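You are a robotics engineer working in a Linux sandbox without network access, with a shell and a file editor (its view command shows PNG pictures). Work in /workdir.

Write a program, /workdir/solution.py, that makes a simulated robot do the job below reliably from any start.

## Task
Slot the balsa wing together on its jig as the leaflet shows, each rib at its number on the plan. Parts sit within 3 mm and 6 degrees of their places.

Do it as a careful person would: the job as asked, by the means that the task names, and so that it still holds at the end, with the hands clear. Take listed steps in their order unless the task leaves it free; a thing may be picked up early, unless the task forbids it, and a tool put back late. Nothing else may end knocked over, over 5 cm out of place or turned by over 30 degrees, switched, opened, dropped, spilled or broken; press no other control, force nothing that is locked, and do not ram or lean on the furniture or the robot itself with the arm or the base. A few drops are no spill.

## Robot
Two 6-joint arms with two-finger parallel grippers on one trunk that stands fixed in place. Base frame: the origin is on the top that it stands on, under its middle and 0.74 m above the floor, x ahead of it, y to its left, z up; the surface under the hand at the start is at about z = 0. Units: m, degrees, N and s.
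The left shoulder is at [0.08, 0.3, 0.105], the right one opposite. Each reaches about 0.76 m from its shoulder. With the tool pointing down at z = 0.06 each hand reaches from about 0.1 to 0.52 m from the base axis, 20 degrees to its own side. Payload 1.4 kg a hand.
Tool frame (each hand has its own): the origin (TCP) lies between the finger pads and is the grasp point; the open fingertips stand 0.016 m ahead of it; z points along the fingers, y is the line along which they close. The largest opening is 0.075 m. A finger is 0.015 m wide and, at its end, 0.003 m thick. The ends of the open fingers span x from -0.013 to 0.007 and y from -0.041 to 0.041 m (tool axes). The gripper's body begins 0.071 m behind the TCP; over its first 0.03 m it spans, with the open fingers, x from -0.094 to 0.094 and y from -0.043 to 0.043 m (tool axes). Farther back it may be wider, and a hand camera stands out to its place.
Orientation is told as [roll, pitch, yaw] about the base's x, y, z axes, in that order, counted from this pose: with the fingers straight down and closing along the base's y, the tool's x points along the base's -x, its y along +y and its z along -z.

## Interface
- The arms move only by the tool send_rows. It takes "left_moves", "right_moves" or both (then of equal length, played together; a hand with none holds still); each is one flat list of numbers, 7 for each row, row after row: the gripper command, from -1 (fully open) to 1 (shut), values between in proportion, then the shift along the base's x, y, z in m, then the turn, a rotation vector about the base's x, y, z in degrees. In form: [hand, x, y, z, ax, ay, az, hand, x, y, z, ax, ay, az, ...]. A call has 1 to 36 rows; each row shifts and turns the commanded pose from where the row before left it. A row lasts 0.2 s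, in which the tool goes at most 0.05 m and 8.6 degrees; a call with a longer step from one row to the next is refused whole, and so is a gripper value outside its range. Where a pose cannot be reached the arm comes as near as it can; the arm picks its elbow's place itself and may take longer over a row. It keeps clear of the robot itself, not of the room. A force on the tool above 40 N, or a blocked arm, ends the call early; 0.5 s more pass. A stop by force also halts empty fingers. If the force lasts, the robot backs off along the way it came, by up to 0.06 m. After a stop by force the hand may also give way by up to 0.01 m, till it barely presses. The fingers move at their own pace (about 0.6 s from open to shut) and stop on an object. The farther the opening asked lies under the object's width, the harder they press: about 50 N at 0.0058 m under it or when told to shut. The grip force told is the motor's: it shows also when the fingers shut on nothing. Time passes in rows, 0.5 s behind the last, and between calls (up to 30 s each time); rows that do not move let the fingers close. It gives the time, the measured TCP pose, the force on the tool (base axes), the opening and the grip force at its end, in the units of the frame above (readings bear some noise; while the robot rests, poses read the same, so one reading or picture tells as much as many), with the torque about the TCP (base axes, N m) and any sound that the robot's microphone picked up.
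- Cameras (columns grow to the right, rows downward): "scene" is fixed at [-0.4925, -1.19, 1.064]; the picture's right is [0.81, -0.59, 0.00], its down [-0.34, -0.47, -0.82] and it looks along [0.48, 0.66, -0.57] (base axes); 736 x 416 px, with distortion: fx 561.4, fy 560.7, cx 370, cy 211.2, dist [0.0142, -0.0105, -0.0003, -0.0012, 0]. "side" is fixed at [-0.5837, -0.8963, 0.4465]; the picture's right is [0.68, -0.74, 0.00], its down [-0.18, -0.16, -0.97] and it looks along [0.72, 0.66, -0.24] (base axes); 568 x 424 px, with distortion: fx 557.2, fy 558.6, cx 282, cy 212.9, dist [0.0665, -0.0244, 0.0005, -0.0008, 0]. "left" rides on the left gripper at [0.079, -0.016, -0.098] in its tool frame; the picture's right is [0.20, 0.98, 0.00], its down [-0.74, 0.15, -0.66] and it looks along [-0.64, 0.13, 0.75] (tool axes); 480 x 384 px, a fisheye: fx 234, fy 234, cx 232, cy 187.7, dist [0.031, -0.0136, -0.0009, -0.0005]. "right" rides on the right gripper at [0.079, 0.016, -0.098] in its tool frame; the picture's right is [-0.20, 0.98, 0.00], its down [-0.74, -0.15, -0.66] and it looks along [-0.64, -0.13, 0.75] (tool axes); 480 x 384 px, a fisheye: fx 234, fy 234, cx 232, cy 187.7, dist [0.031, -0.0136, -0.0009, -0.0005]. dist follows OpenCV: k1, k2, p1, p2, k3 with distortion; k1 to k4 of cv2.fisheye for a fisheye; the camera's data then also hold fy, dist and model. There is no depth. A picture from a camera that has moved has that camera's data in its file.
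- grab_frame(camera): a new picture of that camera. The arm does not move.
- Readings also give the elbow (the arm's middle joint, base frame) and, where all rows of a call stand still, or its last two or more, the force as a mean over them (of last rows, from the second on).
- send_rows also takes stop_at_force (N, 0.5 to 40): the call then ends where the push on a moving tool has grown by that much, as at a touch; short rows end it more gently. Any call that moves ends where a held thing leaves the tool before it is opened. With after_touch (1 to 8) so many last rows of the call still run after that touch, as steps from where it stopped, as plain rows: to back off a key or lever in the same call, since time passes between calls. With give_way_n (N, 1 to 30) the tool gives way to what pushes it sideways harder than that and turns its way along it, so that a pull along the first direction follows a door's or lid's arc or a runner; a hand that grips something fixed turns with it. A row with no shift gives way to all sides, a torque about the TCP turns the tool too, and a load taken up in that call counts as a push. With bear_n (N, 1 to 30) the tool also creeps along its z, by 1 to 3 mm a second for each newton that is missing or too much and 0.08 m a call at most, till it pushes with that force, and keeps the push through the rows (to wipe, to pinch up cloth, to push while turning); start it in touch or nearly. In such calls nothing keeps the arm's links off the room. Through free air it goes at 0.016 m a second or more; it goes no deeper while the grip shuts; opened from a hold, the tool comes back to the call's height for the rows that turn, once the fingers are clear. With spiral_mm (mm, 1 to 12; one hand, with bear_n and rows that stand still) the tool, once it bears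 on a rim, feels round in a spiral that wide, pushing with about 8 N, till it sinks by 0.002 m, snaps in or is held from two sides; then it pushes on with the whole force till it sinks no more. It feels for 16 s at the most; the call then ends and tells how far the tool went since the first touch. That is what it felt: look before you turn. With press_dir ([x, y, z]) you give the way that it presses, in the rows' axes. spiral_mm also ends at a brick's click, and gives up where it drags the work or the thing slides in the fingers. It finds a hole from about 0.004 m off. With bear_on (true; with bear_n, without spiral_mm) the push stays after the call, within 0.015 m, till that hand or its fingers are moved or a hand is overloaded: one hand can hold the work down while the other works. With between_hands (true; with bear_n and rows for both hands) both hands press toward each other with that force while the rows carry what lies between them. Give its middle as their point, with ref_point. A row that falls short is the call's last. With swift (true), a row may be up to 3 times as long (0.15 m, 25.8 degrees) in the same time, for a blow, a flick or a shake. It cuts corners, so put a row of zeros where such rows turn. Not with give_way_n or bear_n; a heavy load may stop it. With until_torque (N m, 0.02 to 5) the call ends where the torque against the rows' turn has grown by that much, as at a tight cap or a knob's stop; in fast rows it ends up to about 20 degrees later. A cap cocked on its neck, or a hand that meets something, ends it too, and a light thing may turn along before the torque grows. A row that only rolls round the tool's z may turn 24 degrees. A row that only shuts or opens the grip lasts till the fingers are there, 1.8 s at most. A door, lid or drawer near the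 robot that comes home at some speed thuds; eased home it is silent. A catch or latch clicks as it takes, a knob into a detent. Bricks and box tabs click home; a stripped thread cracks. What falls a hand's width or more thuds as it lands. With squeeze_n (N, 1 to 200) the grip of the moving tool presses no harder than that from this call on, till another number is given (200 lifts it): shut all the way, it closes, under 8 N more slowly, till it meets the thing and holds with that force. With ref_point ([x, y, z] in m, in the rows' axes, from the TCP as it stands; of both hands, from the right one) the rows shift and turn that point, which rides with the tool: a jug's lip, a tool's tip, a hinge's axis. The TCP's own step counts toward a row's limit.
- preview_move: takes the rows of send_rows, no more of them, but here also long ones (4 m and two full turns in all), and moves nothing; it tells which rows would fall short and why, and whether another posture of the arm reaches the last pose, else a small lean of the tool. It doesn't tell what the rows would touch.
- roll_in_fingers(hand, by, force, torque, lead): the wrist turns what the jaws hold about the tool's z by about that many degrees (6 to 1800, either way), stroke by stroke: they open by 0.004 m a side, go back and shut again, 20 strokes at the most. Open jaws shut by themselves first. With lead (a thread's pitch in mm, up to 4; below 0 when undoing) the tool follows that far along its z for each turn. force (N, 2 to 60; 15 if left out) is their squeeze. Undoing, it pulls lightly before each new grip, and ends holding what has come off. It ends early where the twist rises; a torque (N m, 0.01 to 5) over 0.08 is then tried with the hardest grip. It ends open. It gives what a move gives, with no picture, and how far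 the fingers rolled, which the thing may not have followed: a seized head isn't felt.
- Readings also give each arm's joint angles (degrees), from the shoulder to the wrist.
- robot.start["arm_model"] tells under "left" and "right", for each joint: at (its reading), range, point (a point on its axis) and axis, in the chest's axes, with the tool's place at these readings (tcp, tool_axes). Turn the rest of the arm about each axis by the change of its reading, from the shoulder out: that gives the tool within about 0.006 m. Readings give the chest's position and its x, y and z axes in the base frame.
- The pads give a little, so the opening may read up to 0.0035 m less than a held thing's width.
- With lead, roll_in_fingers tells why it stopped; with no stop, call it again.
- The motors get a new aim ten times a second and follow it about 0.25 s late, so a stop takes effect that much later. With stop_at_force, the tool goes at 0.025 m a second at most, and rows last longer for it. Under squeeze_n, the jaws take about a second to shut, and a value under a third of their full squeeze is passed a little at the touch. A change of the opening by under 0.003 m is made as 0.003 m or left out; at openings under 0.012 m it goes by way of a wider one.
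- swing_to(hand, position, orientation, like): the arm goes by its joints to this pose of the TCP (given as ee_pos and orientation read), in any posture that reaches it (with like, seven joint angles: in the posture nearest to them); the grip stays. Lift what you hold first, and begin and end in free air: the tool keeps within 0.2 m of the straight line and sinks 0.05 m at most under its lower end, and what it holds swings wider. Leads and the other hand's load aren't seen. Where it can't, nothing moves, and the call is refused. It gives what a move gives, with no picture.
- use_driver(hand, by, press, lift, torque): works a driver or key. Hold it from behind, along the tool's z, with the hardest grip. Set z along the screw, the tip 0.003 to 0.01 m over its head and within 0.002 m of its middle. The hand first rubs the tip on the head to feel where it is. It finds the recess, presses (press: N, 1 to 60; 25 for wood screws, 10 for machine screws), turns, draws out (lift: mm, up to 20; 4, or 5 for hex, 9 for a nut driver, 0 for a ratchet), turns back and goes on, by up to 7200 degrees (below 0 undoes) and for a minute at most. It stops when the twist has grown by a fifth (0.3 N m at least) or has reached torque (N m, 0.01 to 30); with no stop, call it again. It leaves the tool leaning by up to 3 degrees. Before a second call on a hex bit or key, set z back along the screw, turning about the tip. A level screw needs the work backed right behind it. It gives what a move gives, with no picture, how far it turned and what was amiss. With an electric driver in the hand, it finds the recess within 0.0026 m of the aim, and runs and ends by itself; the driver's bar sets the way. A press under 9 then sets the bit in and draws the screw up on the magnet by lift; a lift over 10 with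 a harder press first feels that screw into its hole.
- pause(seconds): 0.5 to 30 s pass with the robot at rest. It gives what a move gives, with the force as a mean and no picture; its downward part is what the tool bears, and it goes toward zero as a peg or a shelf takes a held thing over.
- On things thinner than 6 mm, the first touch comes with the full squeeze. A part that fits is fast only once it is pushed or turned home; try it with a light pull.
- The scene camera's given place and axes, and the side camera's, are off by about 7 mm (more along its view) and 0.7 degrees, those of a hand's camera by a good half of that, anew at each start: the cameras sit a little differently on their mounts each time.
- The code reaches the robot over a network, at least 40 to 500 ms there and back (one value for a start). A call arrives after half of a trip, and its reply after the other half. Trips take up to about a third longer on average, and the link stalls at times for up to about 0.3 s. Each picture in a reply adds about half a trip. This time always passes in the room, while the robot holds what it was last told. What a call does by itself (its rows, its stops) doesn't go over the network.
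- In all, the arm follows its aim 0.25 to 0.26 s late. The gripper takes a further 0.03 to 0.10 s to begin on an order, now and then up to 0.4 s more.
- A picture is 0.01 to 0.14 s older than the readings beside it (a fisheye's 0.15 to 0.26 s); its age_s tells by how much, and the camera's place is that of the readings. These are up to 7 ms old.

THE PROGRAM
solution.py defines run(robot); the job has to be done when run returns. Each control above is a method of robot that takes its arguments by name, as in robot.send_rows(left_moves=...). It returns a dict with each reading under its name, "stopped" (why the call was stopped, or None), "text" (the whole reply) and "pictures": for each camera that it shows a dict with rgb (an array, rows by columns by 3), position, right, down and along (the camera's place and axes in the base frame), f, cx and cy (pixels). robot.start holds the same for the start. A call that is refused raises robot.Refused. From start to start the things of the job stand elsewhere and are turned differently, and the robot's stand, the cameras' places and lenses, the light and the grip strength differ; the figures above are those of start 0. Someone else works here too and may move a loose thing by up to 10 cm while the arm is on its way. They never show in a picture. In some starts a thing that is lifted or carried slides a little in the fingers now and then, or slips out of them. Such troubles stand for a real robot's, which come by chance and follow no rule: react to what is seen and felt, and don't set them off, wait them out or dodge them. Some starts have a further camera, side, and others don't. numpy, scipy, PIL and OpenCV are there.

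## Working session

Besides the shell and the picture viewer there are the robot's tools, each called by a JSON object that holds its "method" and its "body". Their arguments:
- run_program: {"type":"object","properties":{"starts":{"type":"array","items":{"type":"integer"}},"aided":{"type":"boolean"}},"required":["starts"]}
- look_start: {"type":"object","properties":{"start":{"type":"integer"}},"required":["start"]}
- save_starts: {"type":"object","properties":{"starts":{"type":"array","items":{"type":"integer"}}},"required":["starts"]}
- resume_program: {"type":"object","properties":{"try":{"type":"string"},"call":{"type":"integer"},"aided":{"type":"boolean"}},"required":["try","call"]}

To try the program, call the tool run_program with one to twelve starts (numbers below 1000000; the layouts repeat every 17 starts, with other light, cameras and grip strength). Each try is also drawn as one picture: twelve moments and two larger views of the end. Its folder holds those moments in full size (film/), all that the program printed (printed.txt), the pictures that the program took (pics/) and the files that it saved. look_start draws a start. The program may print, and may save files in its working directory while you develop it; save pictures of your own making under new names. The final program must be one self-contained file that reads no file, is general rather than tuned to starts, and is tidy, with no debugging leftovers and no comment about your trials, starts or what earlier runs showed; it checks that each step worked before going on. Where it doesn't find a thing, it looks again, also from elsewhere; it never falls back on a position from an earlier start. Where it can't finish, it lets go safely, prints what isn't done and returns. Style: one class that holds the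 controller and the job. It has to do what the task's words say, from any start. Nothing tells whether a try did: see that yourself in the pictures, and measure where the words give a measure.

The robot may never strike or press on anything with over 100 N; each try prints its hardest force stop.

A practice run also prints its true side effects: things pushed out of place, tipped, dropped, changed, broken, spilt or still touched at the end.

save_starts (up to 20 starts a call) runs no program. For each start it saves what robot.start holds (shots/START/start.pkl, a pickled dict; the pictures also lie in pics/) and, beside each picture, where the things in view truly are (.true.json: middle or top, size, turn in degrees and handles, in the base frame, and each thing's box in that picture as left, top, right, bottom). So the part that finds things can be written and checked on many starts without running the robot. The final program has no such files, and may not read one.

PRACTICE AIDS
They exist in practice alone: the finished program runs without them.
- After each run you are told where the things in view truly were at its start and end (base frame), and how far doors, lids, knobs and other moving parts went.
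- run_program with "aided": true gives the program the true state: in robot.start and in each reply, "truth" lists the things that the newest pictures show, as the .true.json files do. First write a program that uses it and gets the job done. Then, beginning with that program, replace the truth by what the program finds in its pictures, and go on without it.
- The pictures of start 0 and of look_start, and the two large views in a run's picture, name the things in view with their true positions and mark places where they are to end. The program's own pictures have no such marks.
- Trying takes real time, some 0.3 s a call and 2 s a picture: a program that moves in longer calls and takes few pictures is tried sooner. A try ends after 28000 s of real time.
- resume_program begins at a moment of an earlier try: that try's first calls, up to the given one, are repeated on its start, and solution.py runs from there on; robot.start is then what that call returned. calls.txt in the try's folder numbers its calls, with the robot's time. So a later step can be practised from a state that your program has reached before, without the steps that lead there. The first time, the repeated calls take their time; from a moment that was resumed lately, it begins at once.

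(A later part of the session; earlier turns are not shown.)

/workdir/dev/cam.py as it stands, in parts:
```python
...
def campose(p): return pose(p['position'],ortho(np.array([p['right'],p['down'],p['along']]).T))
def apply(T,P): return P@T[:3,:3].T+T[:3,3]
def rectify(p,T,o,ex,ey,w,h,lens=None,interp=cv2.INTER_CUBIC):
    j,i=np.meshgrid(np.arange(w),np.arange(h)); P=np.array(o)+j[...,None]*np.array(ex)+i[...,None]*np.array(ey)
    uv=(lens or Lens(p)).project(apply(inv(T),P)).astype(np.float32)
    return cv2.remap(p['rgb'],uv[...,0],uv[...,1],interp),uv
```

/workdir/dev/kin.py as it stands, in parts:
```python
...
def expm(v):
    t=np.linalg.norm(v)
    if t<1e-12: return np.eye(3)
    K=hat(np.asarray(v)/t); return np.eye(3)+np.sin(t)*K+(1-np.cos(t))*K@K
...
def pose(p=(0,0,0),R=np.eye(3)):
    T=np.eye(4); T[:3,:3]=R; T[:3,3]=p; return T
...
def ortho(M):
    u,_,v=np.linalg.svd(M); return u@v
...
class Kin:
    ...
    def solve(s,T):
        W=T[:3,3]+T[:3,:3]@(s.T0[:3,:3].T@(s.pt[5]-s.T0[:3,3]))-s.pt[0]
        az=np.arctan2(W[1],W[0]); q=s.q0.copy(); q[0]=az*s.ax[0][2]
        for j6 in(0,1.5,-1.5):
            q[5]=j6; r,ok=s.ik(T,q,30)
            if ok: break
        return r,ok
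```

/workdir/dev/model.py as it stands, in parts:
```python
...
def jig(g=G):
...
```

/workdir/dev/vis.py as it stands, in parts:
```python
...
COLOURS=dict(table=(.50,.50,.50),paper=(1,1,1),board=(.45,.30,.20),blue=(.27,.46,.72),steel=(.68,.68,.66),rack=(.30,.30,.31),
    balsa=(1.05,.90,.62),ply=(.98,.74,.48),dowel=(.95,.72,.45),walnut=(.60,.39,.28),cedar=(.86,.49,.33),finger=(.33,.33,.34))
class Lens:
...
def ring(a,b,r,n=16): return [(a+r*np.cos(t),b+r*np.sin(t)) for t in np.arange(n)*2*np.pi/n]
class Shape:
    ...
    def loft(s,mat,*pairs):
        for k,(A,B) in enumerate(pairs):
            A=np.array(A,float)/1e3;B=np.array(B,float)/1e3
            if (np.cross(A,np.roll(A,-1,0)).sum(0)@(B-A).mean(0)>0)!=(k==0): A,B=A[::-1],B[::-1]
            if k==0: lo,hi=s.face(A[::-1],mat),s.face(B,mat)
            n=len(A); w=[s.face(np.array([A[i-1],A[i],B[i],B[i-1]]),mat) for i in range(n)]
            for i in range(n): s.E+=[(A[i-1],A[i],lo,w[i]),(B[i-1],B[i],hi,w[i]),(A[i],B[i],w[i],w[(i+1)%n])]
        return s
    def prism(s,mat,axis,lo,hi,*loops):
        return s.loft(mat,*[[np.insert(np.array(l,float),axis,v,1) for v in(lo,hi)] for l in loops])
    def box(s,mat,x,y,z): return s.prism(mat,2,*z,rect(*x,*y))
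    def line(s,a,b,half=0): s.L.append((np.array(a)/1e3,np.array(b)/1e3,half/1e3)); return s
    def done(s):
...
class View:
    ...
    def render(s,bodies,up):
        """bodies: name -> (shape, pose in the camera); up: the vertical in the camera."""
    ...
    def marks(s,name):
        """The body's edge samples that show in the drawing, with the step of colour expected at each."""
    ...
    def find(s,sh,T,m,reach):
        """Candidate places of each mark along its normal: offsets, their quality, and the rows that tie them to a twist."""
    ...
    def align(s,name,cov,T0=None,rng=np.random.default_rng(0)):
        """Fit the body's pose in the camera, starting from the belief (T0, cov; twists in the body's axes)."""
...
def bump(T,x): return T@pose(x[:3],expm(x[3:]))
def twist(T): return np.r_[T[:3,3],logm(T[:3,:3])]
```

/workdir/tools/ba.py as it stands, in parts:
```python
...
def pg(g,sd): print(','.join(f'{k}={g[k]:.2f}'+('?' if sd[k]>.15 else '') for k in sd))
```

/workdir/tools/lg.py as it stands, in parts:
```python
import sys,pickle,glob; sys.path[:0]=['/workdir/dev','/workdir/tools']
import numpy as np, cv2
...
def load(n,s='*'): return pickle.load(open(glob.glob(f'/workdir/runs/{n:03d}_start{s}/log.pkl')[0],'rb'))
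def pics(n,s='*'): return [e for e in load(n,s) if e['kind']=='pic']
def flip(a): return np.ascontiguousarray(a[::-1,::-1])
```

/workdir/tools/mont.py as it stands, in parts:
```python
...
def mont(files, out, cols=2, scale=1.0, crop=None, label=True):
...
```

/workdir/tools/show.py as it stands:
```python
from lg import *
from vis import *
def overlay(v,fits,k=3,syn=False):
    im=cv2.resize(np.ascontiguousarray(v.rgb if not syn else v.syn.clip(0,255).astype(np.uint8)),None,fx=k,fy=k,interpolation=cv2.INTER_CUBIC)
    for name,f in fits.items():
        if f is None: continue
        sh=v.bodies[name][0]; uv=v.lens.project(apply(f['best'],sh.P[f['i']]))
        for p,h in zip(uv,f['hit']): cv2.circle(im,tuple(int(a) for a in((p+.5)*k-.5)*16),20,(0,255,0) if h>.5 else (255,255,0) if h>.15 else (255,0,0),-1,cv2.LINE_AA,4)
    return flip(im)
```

View /workdir/v/a.png

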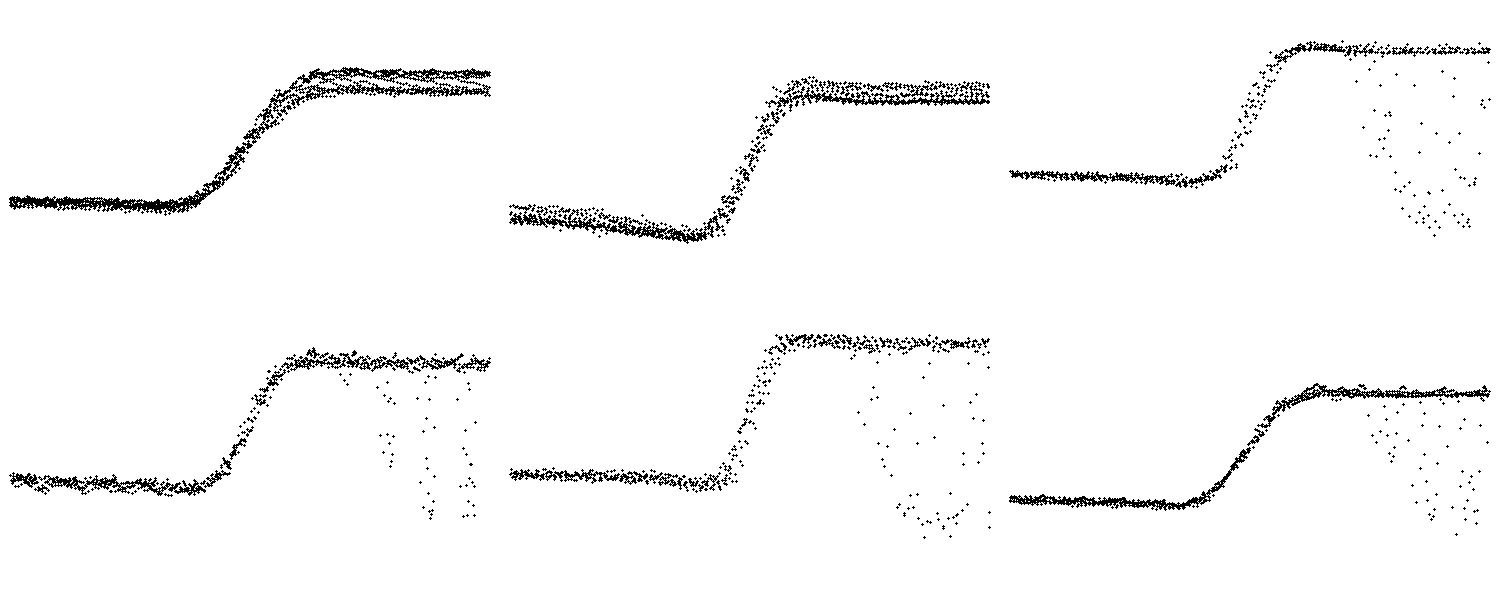

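```bash
cd /workdir && cat >> dev/model.py <<'E'
GF=dict(xn=6.5,xn2=6.5,z0=16,z1=-6,z2=-51,z3=-59,f0=-4,f1=-18,f2=-55,i1=0.1,i2=2,j1=0,j2=1,o0=1.2,o1=5.5,o2=22.5)
def finger(s,g,k,half=0):
    g=type('g',(),g)
    st=[[(x,k*(y+half),z) for x,y in((n,i),(n,o),(f,min(o,t)),(f,j))] for z,n,f,i,j,o,t in((g.z0,g.xn,g.f0,0,0,g.o0,9),(g.z1,g.xn,g.f1,g.i1,g.j1,g.o1,9),(g.z2,g.xn2,g.f2,g.i2,g.j2,g.o2,30),(g.z3,g.xn2,-90,g.i2,g.j2,g.o2,30))]
    for a,b in zip(st,st[1:]): s.loft('finger',(a,b))
    return s
def fingers(gap,g=GF):
    s=Shape()
    for k in(-1,1): finger(s,g,k,gap*500)
    return s.done()
XN={'left':pose([.0789,-.0156,-.0985],ortho(np.array([[.203,-.738,-.643],[.979,.153,.134],[0,-.657,.754]]))),'right':pose([.0789,.0156,-.0985],ortho(np.array([[-.203,-.738,-.643],[.979,-.153,-.134],[0,-.657,.754]])))}
E
cat > /tmp/a.py <<'E'
import sys; sys.path.insert(0,'/workdir/tools')
from ba import *
from model import *
COLOURS['finger']=(.26,.26,.26)
V={};grp={}
for st in(11,12):
    for i,e in enumerate(pics(6,st)[:10]):
        v=View(e['pic'],Lens(e['pic']),.6); v.open[272:]=False; v.key=e['last'][e['cam']+'_finger_gap']; V[st,i]=v; grp[st,i]=(st,e['cam'])
        v.A=inv(campose(e['pic']))@pose([.2687,-.004,0],expm([0,0,np.radians(1.3)])); J=jig()
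        for sg in(1,.3):
            v.render({'jig':(J,v.A),'f':(fingers(v.key),inv(XN[e['cam']]))},v.A[:3,2]); v.A=v.align('jig',np.diag(np.array([.008]*3+[.04]*3)**2)*sg**2)['best']
g=dict(GF); C={k:inv(XN[k[1]]) for k in set(grp.values())}; keys=sorted(C)
for it,(reach,free) in enumerate([(14,[]),(8,[]),(5,[]),(5,1),(3,1),(2,1),(2,1),(2,1)]):
    free=[k for k in g if k not in('z0','xn','z3')] if free else []; n=24+len(free); rows=[]
    for k,v in V.items():
        sh=fingers(v.key,g); T=C[grp[k]]; v.render({'jig':(J,v.A),'f':(sh,T)},v.A[:3,2]); m=v.marks('f'); c=v.find(sh,T,m,reach)
        e=sh.pe[m['i']]; t=sh.pt[m['i']][:,None]; A=np.zeros((len(e),n)); a=keys.index(grp[k]); A[:,6*a:6*a+6]=c['J']
        for j,f in enumerate(free):
            s2=fingers(v.key,{**g,f:g[f]+.02}); A[:,24+j]=((s2.A[e]*(1-t)+s2.B[e]*t-sh.P[m['i']])*c['J'][:,:3]).sum(1)/.02
        rows.append((A,c['off'],c['q']*(np.linalg.norm(m['jump'],axis=1)>.6)[:,None]))
    A,off,q=[np.concatenate(a) for a in zip(*rows)]; d=np.zeros(n); ii=np.arange(len(A))
    for _ in range(5):
        r=off-(A@d)[:,None]; w=q/(1+(r/(reach*.35))**2)**2; k=w.argmax(1); w=w[ii,k]/.16
        H=A.T@(A*w[:,None])+np.diag(np.r_[np.tile([.002]*3+[.004]*3,4),[5]*len(free)]**-2.); b=A.T@(w*off[ii,k])
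        for a,kk in enumerate(keys): b[6*a:6*a+6]+=twist(inv(C[kk])@inv(XN[kk[1]]))/np.array([.002]*3+[.004]*3)**2
        d=np.linalg.solve(H,b)
    for a,kk in enumerate(keys): C[kk]=bump(C[kk],d[6*a:6*a+6])
    for f,x in zip(free,d[24:]): g[f]+=x
    print(reach,np.median(abs(r[ii,k][w>1])))
pg(g,dict(zip(free,np.sqrt(np.diag(np.linalg.inv(H)))[24:])))
for k in keys: t=twist(XN[k[1]]@C[k]); t2=twist(inv(XN[k[1]])@inv(C[k])); print(k,t[:3]*1e3,np.degrees(t[3:]),t2[:3]*1e3,np.degrees(t2[3:]))
mont([overlay(V[k],{'f':V[k].align('f',np.eye(6)*1e-12)},2) for k in((11,0),(11,2),(12,5),(12,8))],'v/a.png',2)
E
OMP_NUM_THREADS=1 python /tmp/a.py
```

```text
14 0.7786685574947934
8 0.7450871742203984
5 0.6300944674449028
5 0.2618737524072803
3 0.1483540836172592
2 0.12258436326328265
2 0.12293092247160488
2 0.12493314096606772
xn2=6.38?,z1=-10.97?,z2=-50.50?,f0=-5.82?,f1=-29.14?,f2=-65.63?,i1=0.81,i2=3.53,j1=0.81,j2=3.74?,o0=2.75,o1=7.55,o2=24.16
(11, 'left') [-4.277 -1.548  1.123] [ 0.311 -0.193 -0.153] [ 2.012 -1.877 -3.395] [0.126 0.159 0.341]
(11, 'right') [ 4.251 -0.555 -4.195] [0.039 0.043 0.2  ] [1.064 0.225 5.818] [-0.034  0.167 -0.12 ]
(12, 'left') [0.574 1.631 1.682] [-0.141 -0.148 -0.015] [-1.505  1.669 -1.102] [ 0.174 -0.091 -0.06 ]
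(12, 'right') [-2.517 -0.945 -3.309] [0.119 0.143 0.061] [ 0.085 -4.434  0.752] [-0.116  0.149  0.05 ]
```

View /workdir/v/a.png

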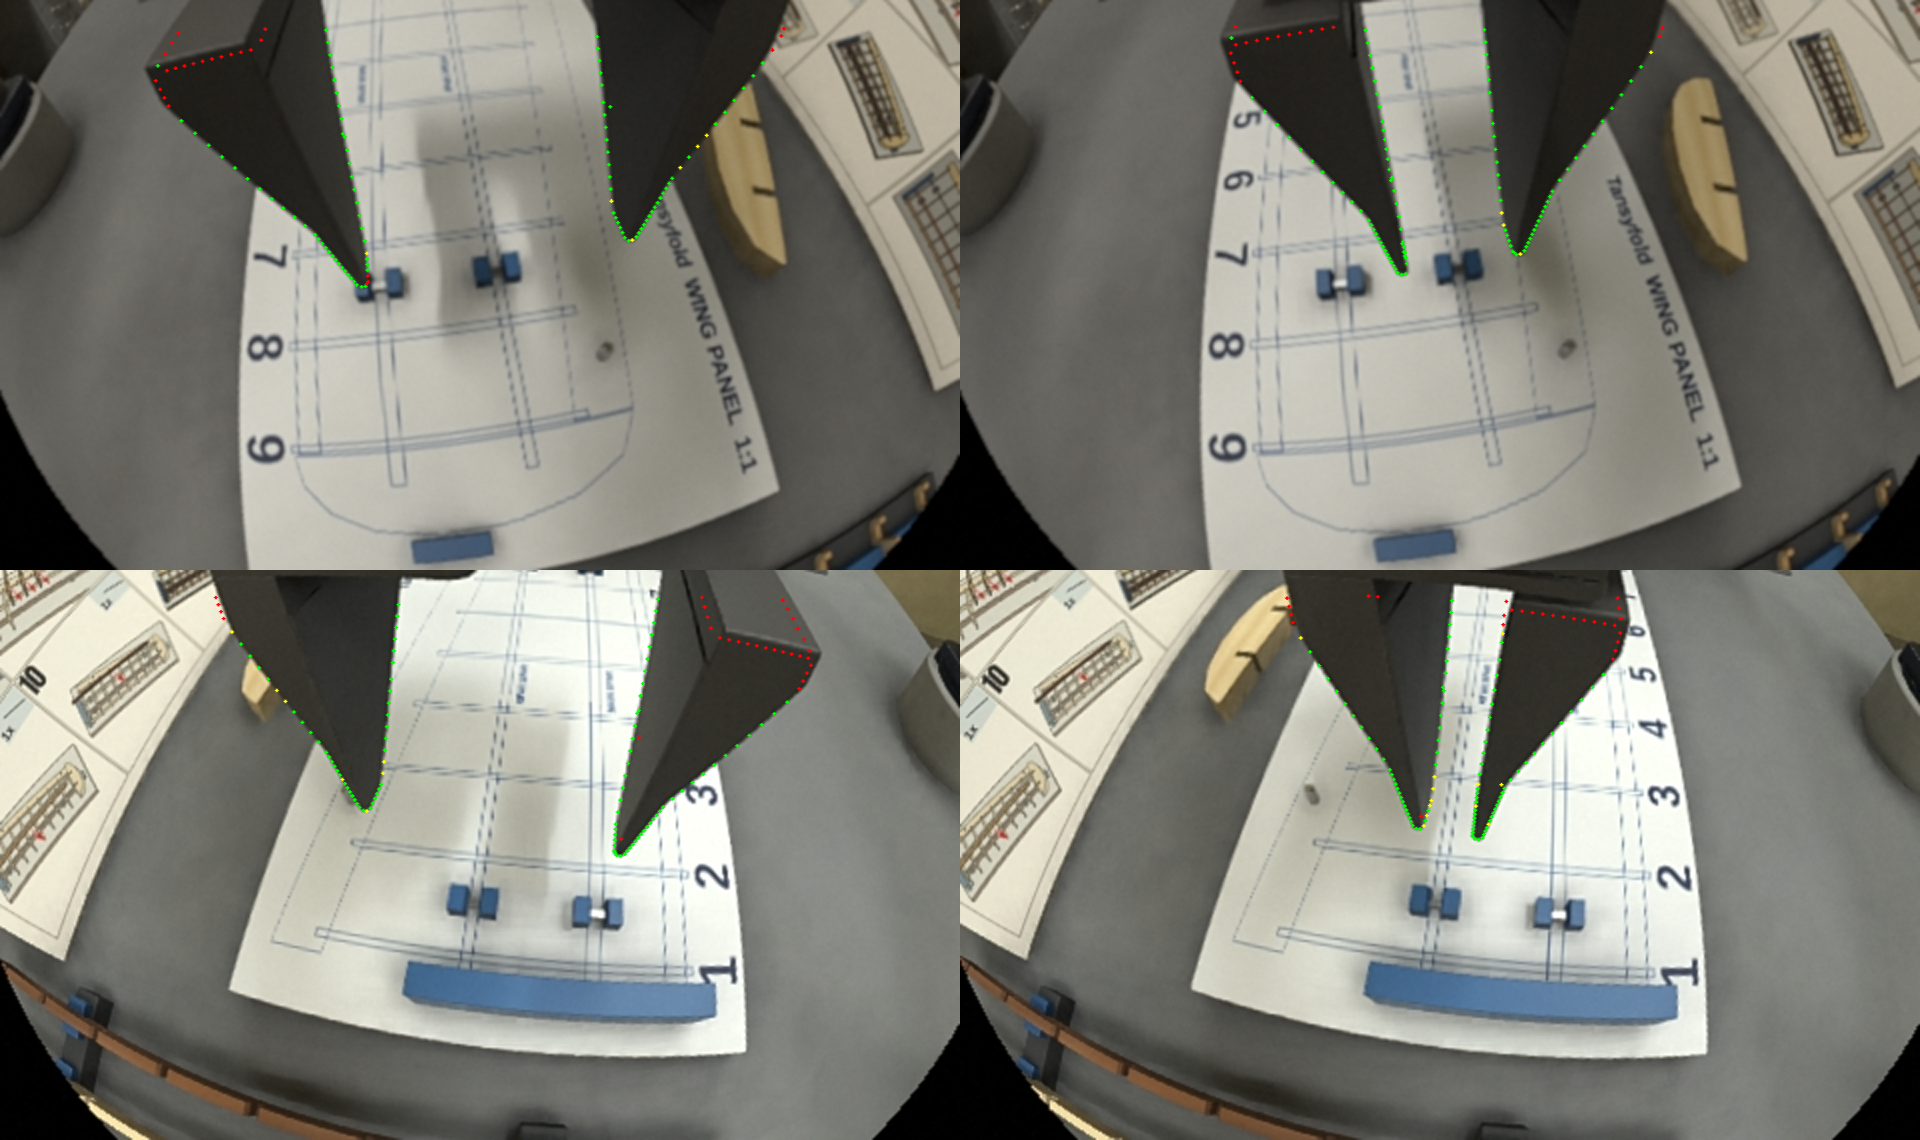

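```bash
cd /workdir && python - <<'E'
s=open('dev/model.py').read()
s=s.replace("GF=dict(xn=6.5,xn2=6.5,z0=16,z1=-6,z2=-51,z3=-59,f0=-4,f1=-18,f2=-55,i1=0.1,i2=2,j1=0,j2=1,o0=1.2,o1=5.5,o2=22.5)","GF=dict(xn=6.5,xn2=6.5,z0=16,z1=-9,z2=-50.5,z3=-60,f0=-5.8,f1=-25,f2=-62,i0=-.8,j0=-.8,i1=0.5,i2=3,j1=.5,j2=3,o0=1.8,o1=7,o2=24,o3=25)")
s=s.replace("(g.z0,g.xn,g.f0,0,0,g.o0,9)","(g.z0,g.xn,g.f0,g.i0,g.j0,g.o0,9)").replace("g.j2,g.o2,30))]","g.j2,g.o3,30))]")
open('dev/model.py','w').write(s)
E
cp /tmp/a.py tools/fitfinger.py; OMP_NUM_THREADS=1 python /tmp/a.py
cat >> dev/model.py <<'E'
GK=dict(kx0=-42,kx1=62,ky=148,r1=-19,r2=50,rw=5,rh=8,rg=1.8,ry=148)
ORDER=[4,7,2,9,5,1,8,3,6]
def ribrack(g=GK):
    g=type('g',(),g); s=Shape().box('rack',(g.kx0,g.kx1),(-g.ky,g.ky),(0,6))
    ys=[-g.ry]+[33*k+d for k in range(-4,5) for d in(-g.rg,g.rg)]+[g.ry]
    for x in(g.r1,g.r2):
        for a,b in zip(ys[::2],ys[1::2]): s.box('blue',(x-g.rw,x+g.rw),(a,b),(6,6+g.rh))
    return s.done()
def rib0(n):
    t=105-4.5*(n-1)
    return Shape().prism('ply',1,-1.5,1.5,[(-38,0),(t,0),(t,7),(t/2,18),(4,24),(4,16),(-4,16),(-4,24),(-16,22),(-27,15),(-27,4),(-38,4)]).done()
E
cat > /tmp/b.py <<'E'
import sys; sys.path.insert(0,'/workdir/tools')
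from ba import *
from model import *
from scipy.optimize import least_squares
P=pics(3); p=P[4]['pic']
mont([flip(P[4]['pic']['rgb'][60:200,130:320]),flip(P[0]['pic']['rgb'][20:180,100:310])]+[flip(pics(6,12)[i]['pic']['rgb'][60:220,130:340]) for i in(52,53)],'v/a.png',2,4.5)
E
python /tmp/b.py
```

```text
14 0.569193768613292
8 0.5016483777867107
5 0.4829892785092962
5 0.22209190949206997
3 0.13389631666743296
2 0.12657491992486664
2 0.12344119692094686
2 0.12403635357020781
xn2=6.11?,z1=-10.91?,z2=-52.73?,f0=-5.99?,f1=-29.22?,f2=-67.99?,i0=-0.01,j0=-0.00,i1=0.83,i2=3.68,j1=0.80,j2=3.95?,o0=2.73,o1=7.54,o2=25.38,o3=25.39
(11, 'left') [-4.175 -1.558  0.902] [ 0.359 -0.162 -0.136] [ 1.905 -2.039 -3.164] [0.085 0.201 0.355]
(11, 'right') [ 4.323 -0.546 -4.347] [-0.002  0.111  0.198] [1.118 0.019 5.976] [-0.11   0.145 -0.136]
(12, 'left') [0.645 1.621 1.525] [-0.083 -0.096 -0.014] [-1.59   1.479 -0.941] [ 0.111 -0.056 -0.03 ]
(12, 'right') [-2.457 -0.934 -3.45 ] [0.078 0.199 0.06 ] [ 0.136 -4.619  0.898] [-0.179  0.127  0.031]
```

View /workdir/v/a.png

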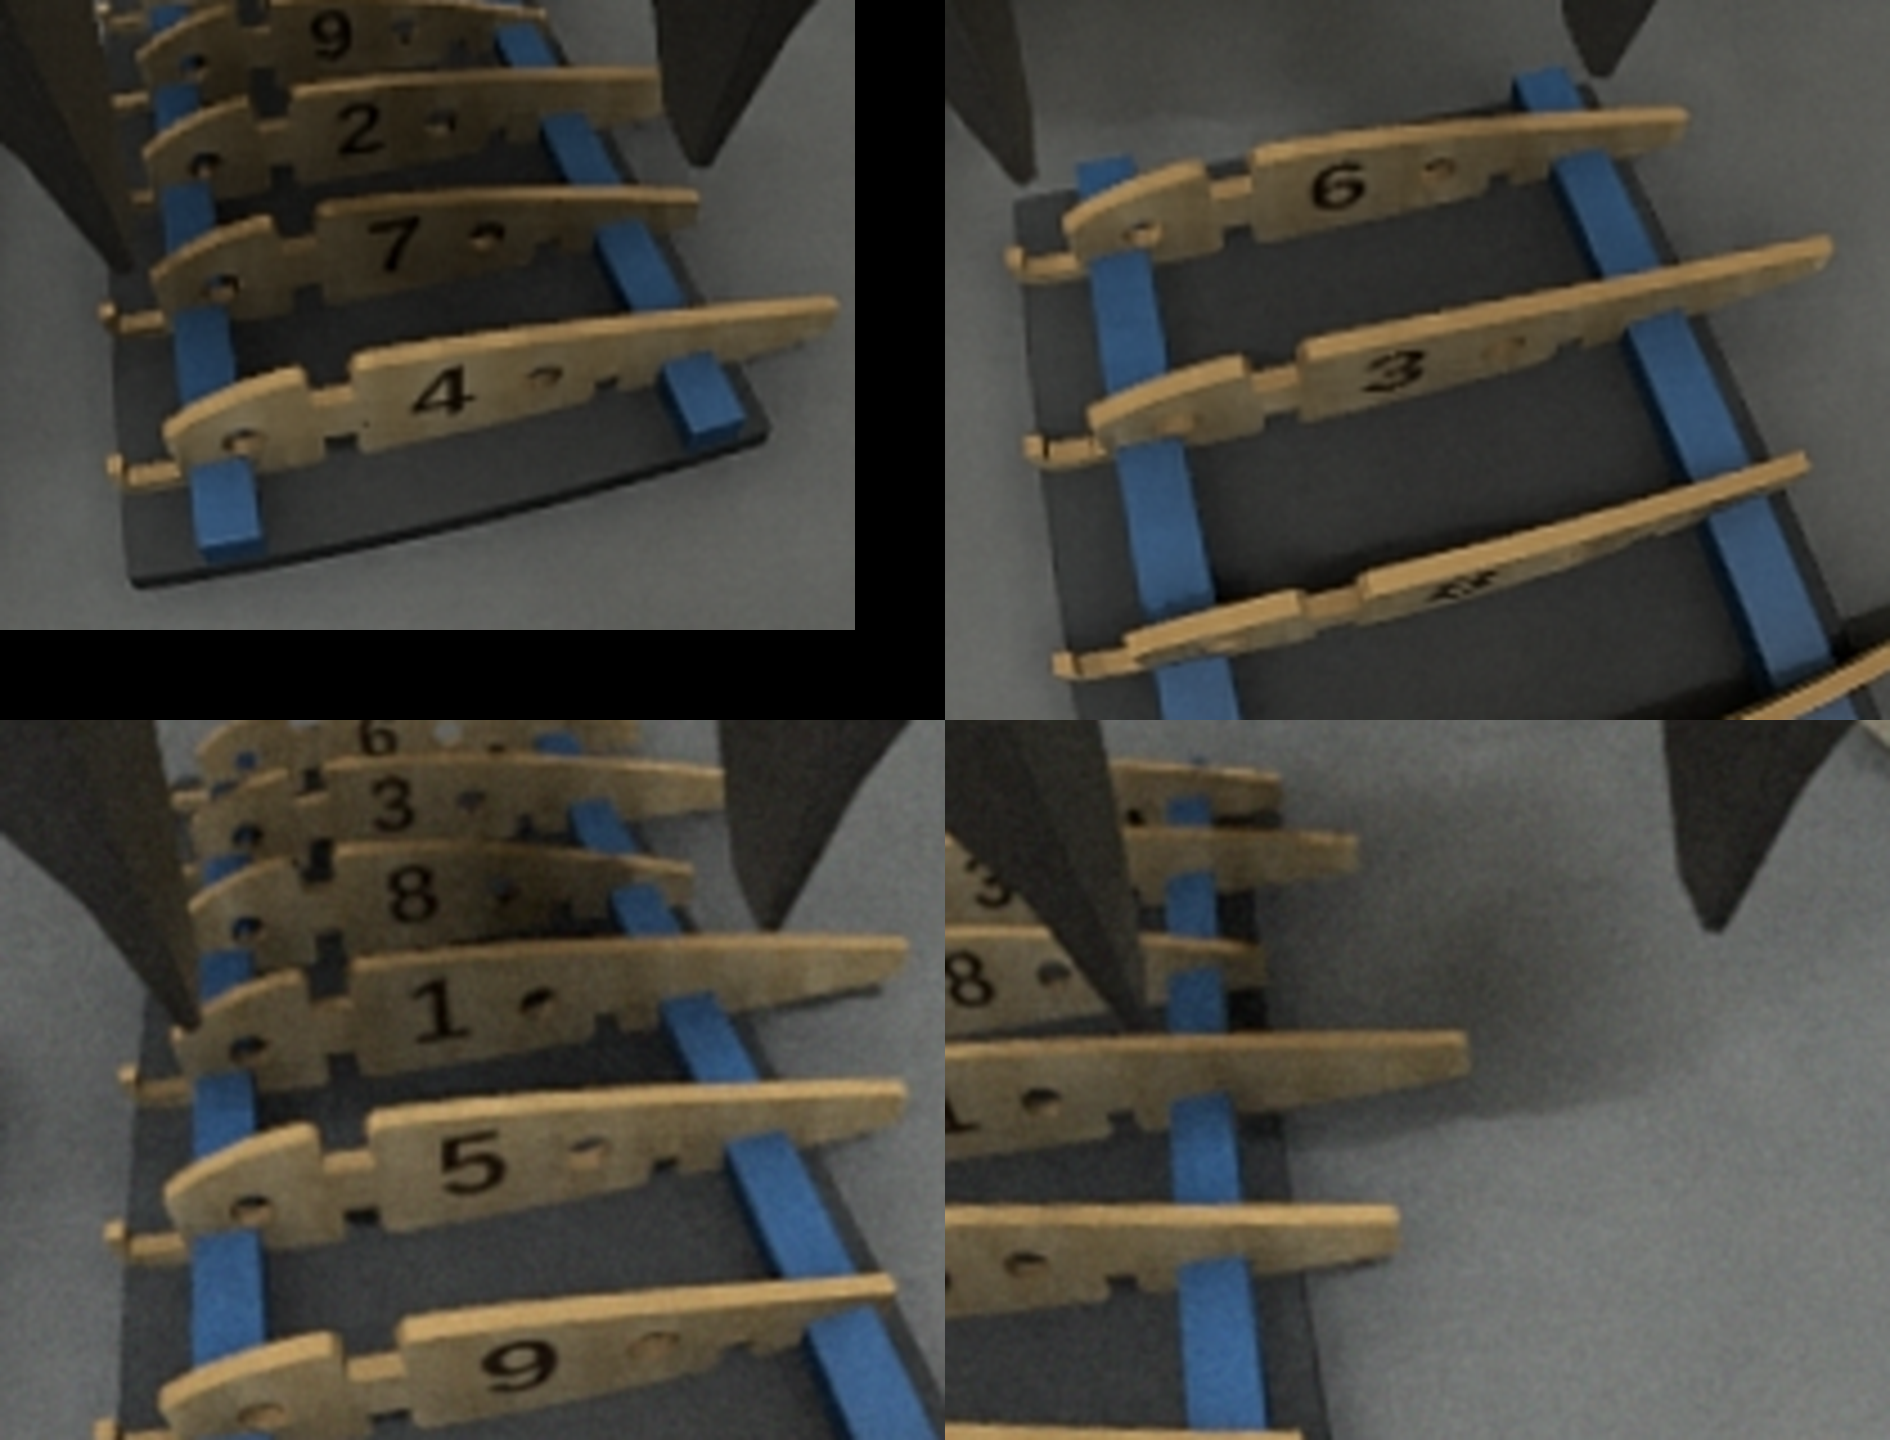

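```bash
cd /workdir && cat >> dev/model.py <<'E'
GF.update(xn2=6.1,z1=-10.9,z2=-52.7,z3=-61,f0=-6,f1=-29.2,f2=-68,i0=0,j0=0,i1=0.8,i2=3.7,j1=0.8,j2=3.9,o0=2.73,o1=7.54,o2=25.4,o3=25.4)
COLOURS['finger']=(.26,.26,.26)
GR=dict(th=1.5,nx=-38,lip=-35.8,liph=9,cb=2.5,cw=-26.5,ch=15,h1=19,h2=22,h3=23.8,tw=3.6,tc=1.2,tb=16,h4=24,a1=23,a2=21,a3=17.5,a4=13,a5=7.5,t1=105,mw=3.2,mh=7,mc=1.2,rw2=2.7,rh2=5.5,rc=1.2,rx=46,o1x=-15,o1z=10,o2x=33,o2z=10,orr=3,tbz=0.01)
def rib(n,g=GR):
    g=type('g',(),g); t=g.t1-4.5*(n-1)
    def notch(x,w,h,c): return [(x-w-c,0),(x-w,c),(x-w,h),(x+w,h),(x+w,c),(x+w+c,0)]
    o=[(g.nx,0)]+notch(0,g.mw,g.mh,g.mc)+notch(g.rx,g.rw2,g.rh2,g.rc)+[(t,g.tbz),(t,g.a5),(t*.8,g.a4),(t*.6,g.a3),(t*.4,g.a2),(t*.2,g.a1),(g.tw+g.tc,g.h4),(g.tw,g.h4-g.tc),(g.tw,g.tb),(-g.tw,g.tb),(-g.tw,g.h3-g.tc),(-g.tw-g.tc,g.h3),(-12,g.h2),(-20,g.h1),(g.cw,g.ch),(g.cw,g.cb),(g.lip,g.cb),(g.lip,g.liph),(g.nx,g.liph)]
    return Shape().prism('ply',1,-g.th,g.th,o,ring(g.o1x,g.o1z,g.orr,8),ring(g.o2x,g.o2z,g.orr,8)).done()
E
cat > tools/prep.py <<'E'
from ba import *
from model import *
def view(e):
    """View with the own fingers masked."""
    p=e['pic']; v=View(p,Lens(p),.6); sh=fingers(e['last'][e['cam']+'_finger_gap']); T=inv(XN[e['cam']]); up=inv(campose(p))[:3,2]
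    for sg in(1,.3):
        v.render({'f':(sh,T)},up); T=v.align('f',np.diag(np.array([.003]*3+[.005]*3)**2)*sg**2)['best']
    v.open&=cv2.dilate((v.label[::2,::2]>0).astype(np.uint8),np.ones((11,11)))==0; v.open[262:]=False; v.C=campose(p); return v
def cov(a,b): return np.diag(np.array([a]*3+[b]*3)**2)
E
cat > tools/fitrib.py <<'E'
import sys; sys.path.insert(0,'/workdir/tools')
from prep import *
E=pics(3)[:10]+[e for e in pics(6,12) if e['tag']=='ribs']; V={i:view(e) for i,e in enumerate(E)}
W=pose([.355,-.2955,0],expm([0,0,-np.pi/2])); g={**GK,**GR}
def build(g,k=0): return {'rack':(ribrack(g),np.eye(4)),**{n:(rib(n,g),pose([0,.033*(k-4),.006])) for k,n in enumerate(ORDER)}}
def merged(b):
    s=Shape()
    for sh,T in b.values():
        n=len(s.N); s.N+=list(sh.N@T[:3,:3].T); s.O+=list(apply(T,sh.O)); s.C+=list(sh.C); s.E+=[(apply(T,a),apply(T,b),f+n,h+n) for a,b,f,h in sh.E]
    return s.done()
if __name__=='__main__':
    al=merged(build(g)); Cs={}
    for i,v in V.items():
        A=inv(v.C)@W
        for sg in(1,.4):
            v.render({'a':(al,A)},A[:3,2]); f=v.align('a',cov(.007,.03)*sg**2); A=f['best']
        Cs[i]=A; print(i,round(f['match'],2),(v.C@A)[:3,3])
    pickle.dump(Cs,open('/tmp/Cr.pkl','wb'))
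    mont([overlay(V[k],{'a':V[k].align('a',np.eye(6)*1e-12)},2) for k in(0,4,8,14)],'v/a.png',2)
E
OMP_NUM_THREADS=1 python tools/fitrib.py
```

```text
0 0.37 [ 0.353 -0.301 -0.001]
1 0.38 [ 0.355 -0.299 -0.003]
2 0.35 [ 0.354 -0.298 -0.004]
3 0.33 [ 0.351 -0.297 -0.005]
4 0.33 [ 0.351 -0.296 -0.005]
5 0.36 [ 0.353 -0.296 -0.005]
6 0.38 [ 0.352 -0.298 -0.003]
7 0.35 [ 0.358 -0.302 -0.   ]
8 0.36 [ 0.36  -0.299 -0.002]
9 0.38 [ 0.359 -0.299 -0.003]
10 0.3 [ 0.362 -0.299  0.009]
11 0.29 [ 0.36  -0.307  0.006]
12 0.32 [ 0.362 -0.299  0.009]
13 0.29 [ 0.361 -0.306  0.007]
14 0.32 [ 0.362 -0.299  0.006]
15 0.29 [ 0.361 -0.303  0.004]
16 0.33 [ 0.363 -0.298  0.003]
17 0.31 [ 0.362 -0.303  0.001]
18 0.33 [ 0.363 -0.298  0.   ]
19 0.32 [ 0.363 -0.301 -0.002]
20 0.35 [ 0.364 -0.297 -0.003]
21 0.33 [ 0.364 -0.301 -0.004]
22 0.31 [ 0.359 -0.305 -0.005]
23 0.32 [ 0.358 -0.307 -0.001]
24 0.34 [ 0.357 -0.308  0.001]
25 0.35 [ 0.355 -0.31   0.004]
```

View /workdir/v/a.png

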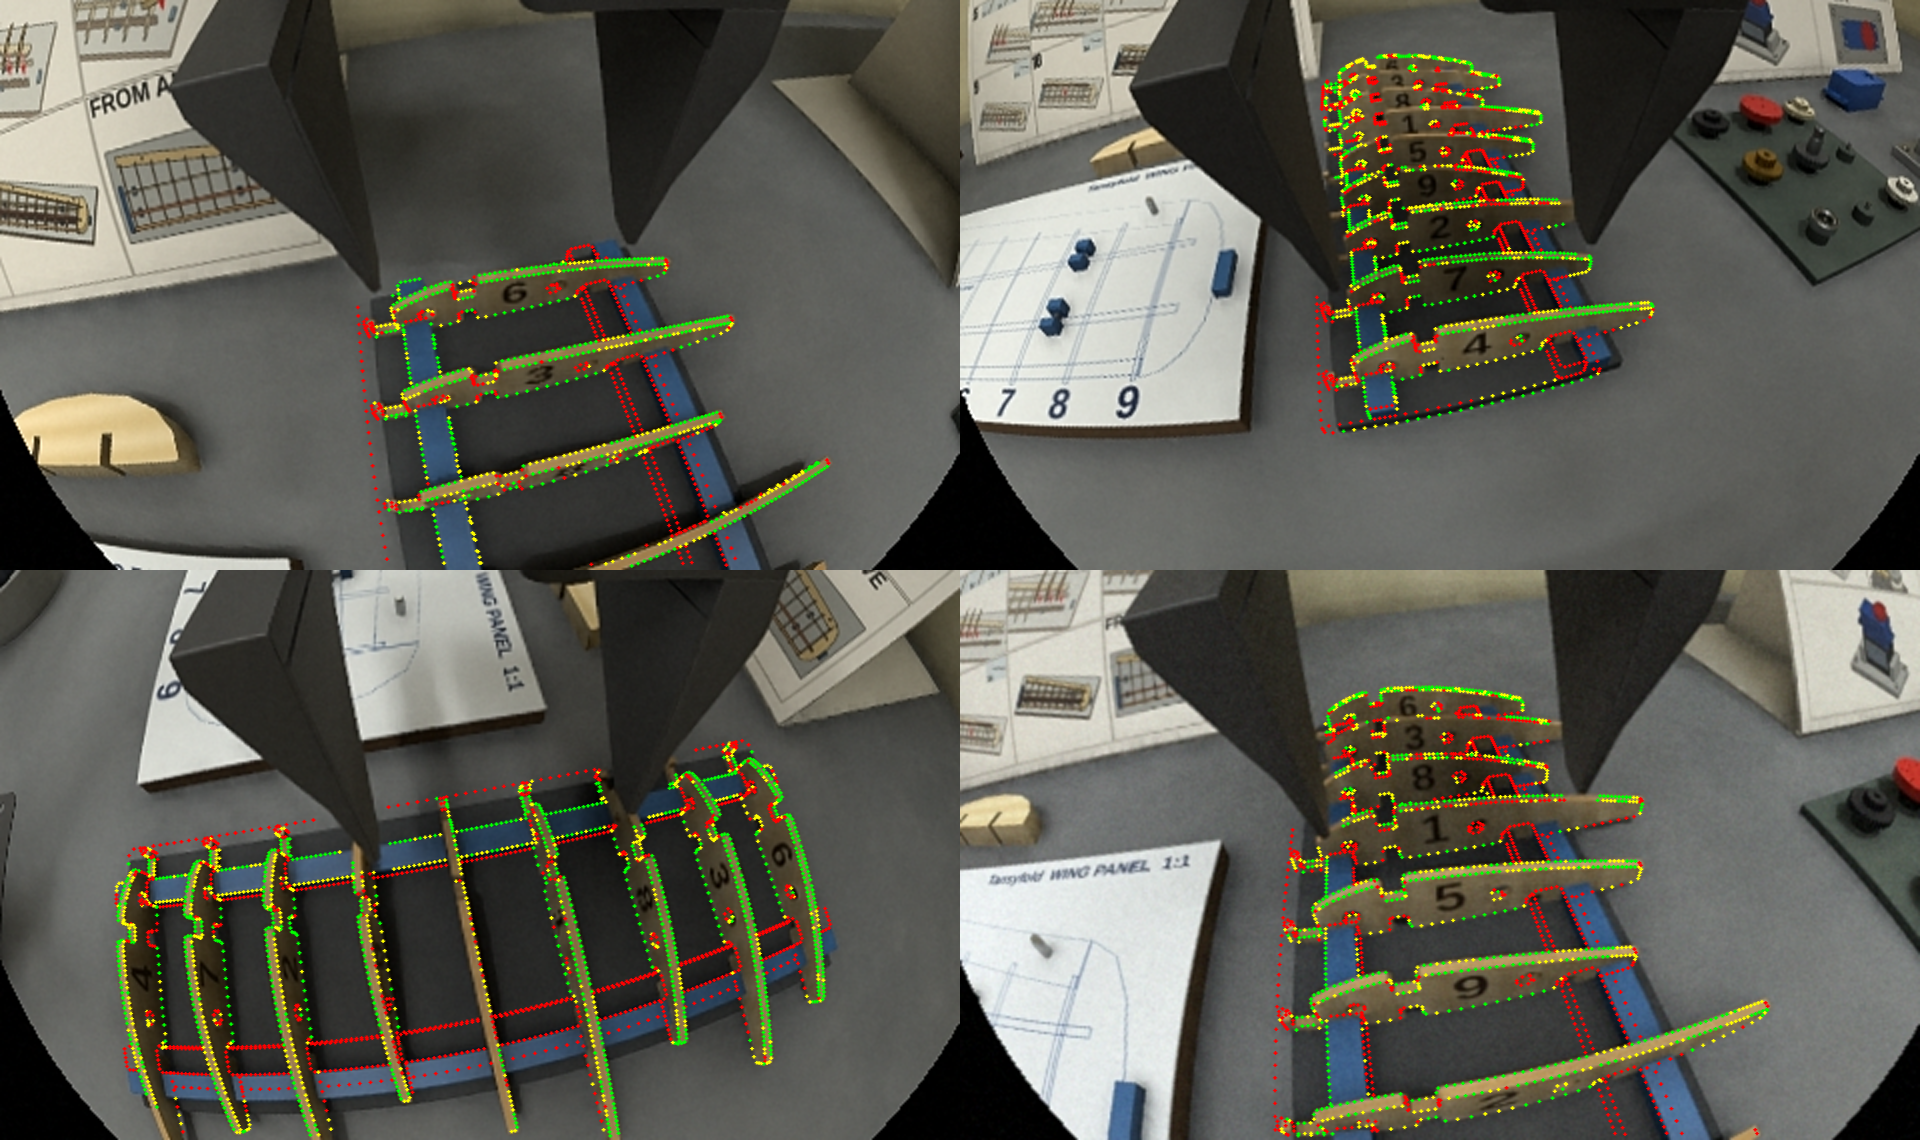

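```bash
cd /workdir && cat > /tmp/a.py <<'E'
import sys; sys.path.insert(0,'/workdir/tools')
from fitrib import *
Cs=pickle.load(open('/tmp/Cr.pkl','rb')); g.update(kx0=-35,kx1=68,r2=61.5,rw=4.5,r1=-19.5,rh=7,kx=0,ky0=0,rx=44.5)
def build(g,k=0): return {'rack':(ribrack(g),pose([0,g['ky0']/1e3,0])),**{n:(rib(n,g),pose([0,.033*(k-4),.006])) for k,n in enumerate(ORDER)}}
free=[k for k in g if k not in('rg','kx','tbz')]
for reach,tau in((4,1.5),(3,1),(2,.7),(2,.6),(2,.5),(2,.5)): sd=ba(V,Cs,build,g,free,reach,tau,gsig=1.)
pg(g,sd); pickle.dump((Cs,g),open('/tmp/Cr2.pkl','wb'))
# multi-view rectification of rib faces
out=[]
for grp in([4],[7,2,9,5,1,8,3,6]):
    acc=0;ws=0
    for n in grp:
        k=ORDER.index(n)
        for i,v in V.items():
            c=inv(Cs[i])[:3,3]-[0.01,.033*(k-4),.018]; d=np.linalg.norm(c); cs=abs(c[1])/d
            if cs<.4 or d>.15 or (n!=4 and cs>.72): continue
            im,uv=rectify(E[i]['pic'],inv(Cs[i]),[-.045,.033*(k-4)+.0015*np.sign(c[1]),.036],[1/12e3,0,0],[0,0,-1/12e3],1800,420)
            w=v.at(v.open,uv)[...,None]*(cs/d**2)**2; acc=acc+im*w; ws=ws+w
    im=(acc/(ws+1e-9)*1.4).clip(0,255).astype(np.uint8); sh=rib(4,g)
    for a,b in zip(sh.A,sh.B):
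        if a[1]>0 and b[1]>0: cv2.line(im,*[(int((p[0]+.045)*12e3),int((.03-p[2])*12e3)) for p in(a,b)],(255,0,0),1)
    out.append(im)
mont(out,'v/a.png',1)
E
time OMP_NUM_THREADS=1 python /tmp/a.py
```

```text
ba 4 34247 0.135
ba 3 33274 0.12
ba 2 31752 0.111
ba 2 30870 0.107
ba 2 29658 0.101
ba 2 29724 0.101
kx0=-37.75,kx1=68.58,ky=148.63,r1=-20.20,r2=60.20,rw=4.86,rh=6.47,ry=149.10,th=1.62,nx=-37.95,lip=-35.47,liph=8.13,cb=3.47,cw=-26.96,ch=15.12,h1=19.79,h2=22.81,h3=23.94,tw=3.34,tc=1.70,tb=16.47,h4=24.16,a1=23.24,a2=20.54,a3=16.75,a4=12.22,a5=7.03,t1=105.03,mw=2.71,mh=7.12,mc=1.45,rw2=2.41,rh2=5.72,rc=1.38,rx=46.16,o1x=-14.81,o1z=10.30,o2x=33.95,o2z=10.26,orr=3.67,ky0=-0.13
real	0m20.249s
user	0m19.385s
sys	0m1.092s
```

View /workdir/v/a.png

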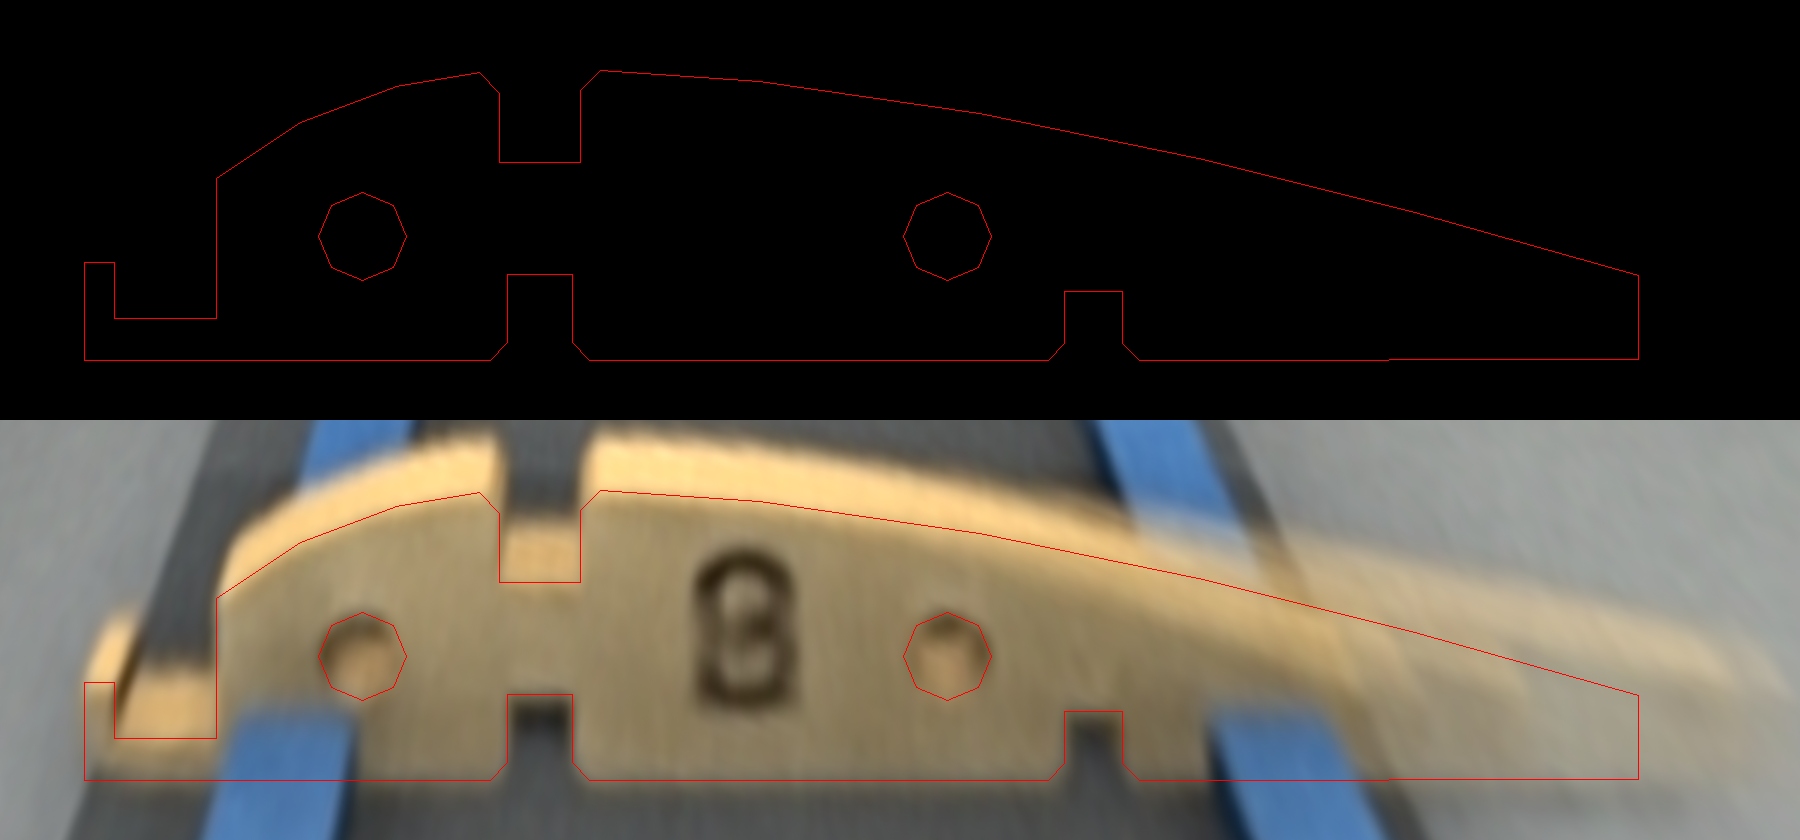

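```bash
cd /workdir && cat > /tmp/b.py <<'E'
import sys; sys.path.insert(0,'/workdir/tools')
from prep import *
E=[e for e in pics(6,12) if e['tag']=='sticks']
mont([flip(E[i]['pic']['rgb'][:240]) for i in(1,4,13,15,21,22,25,28)],'v/a.png',2,2)
E
python /tmp/b.py
```

```text
(no output)
```

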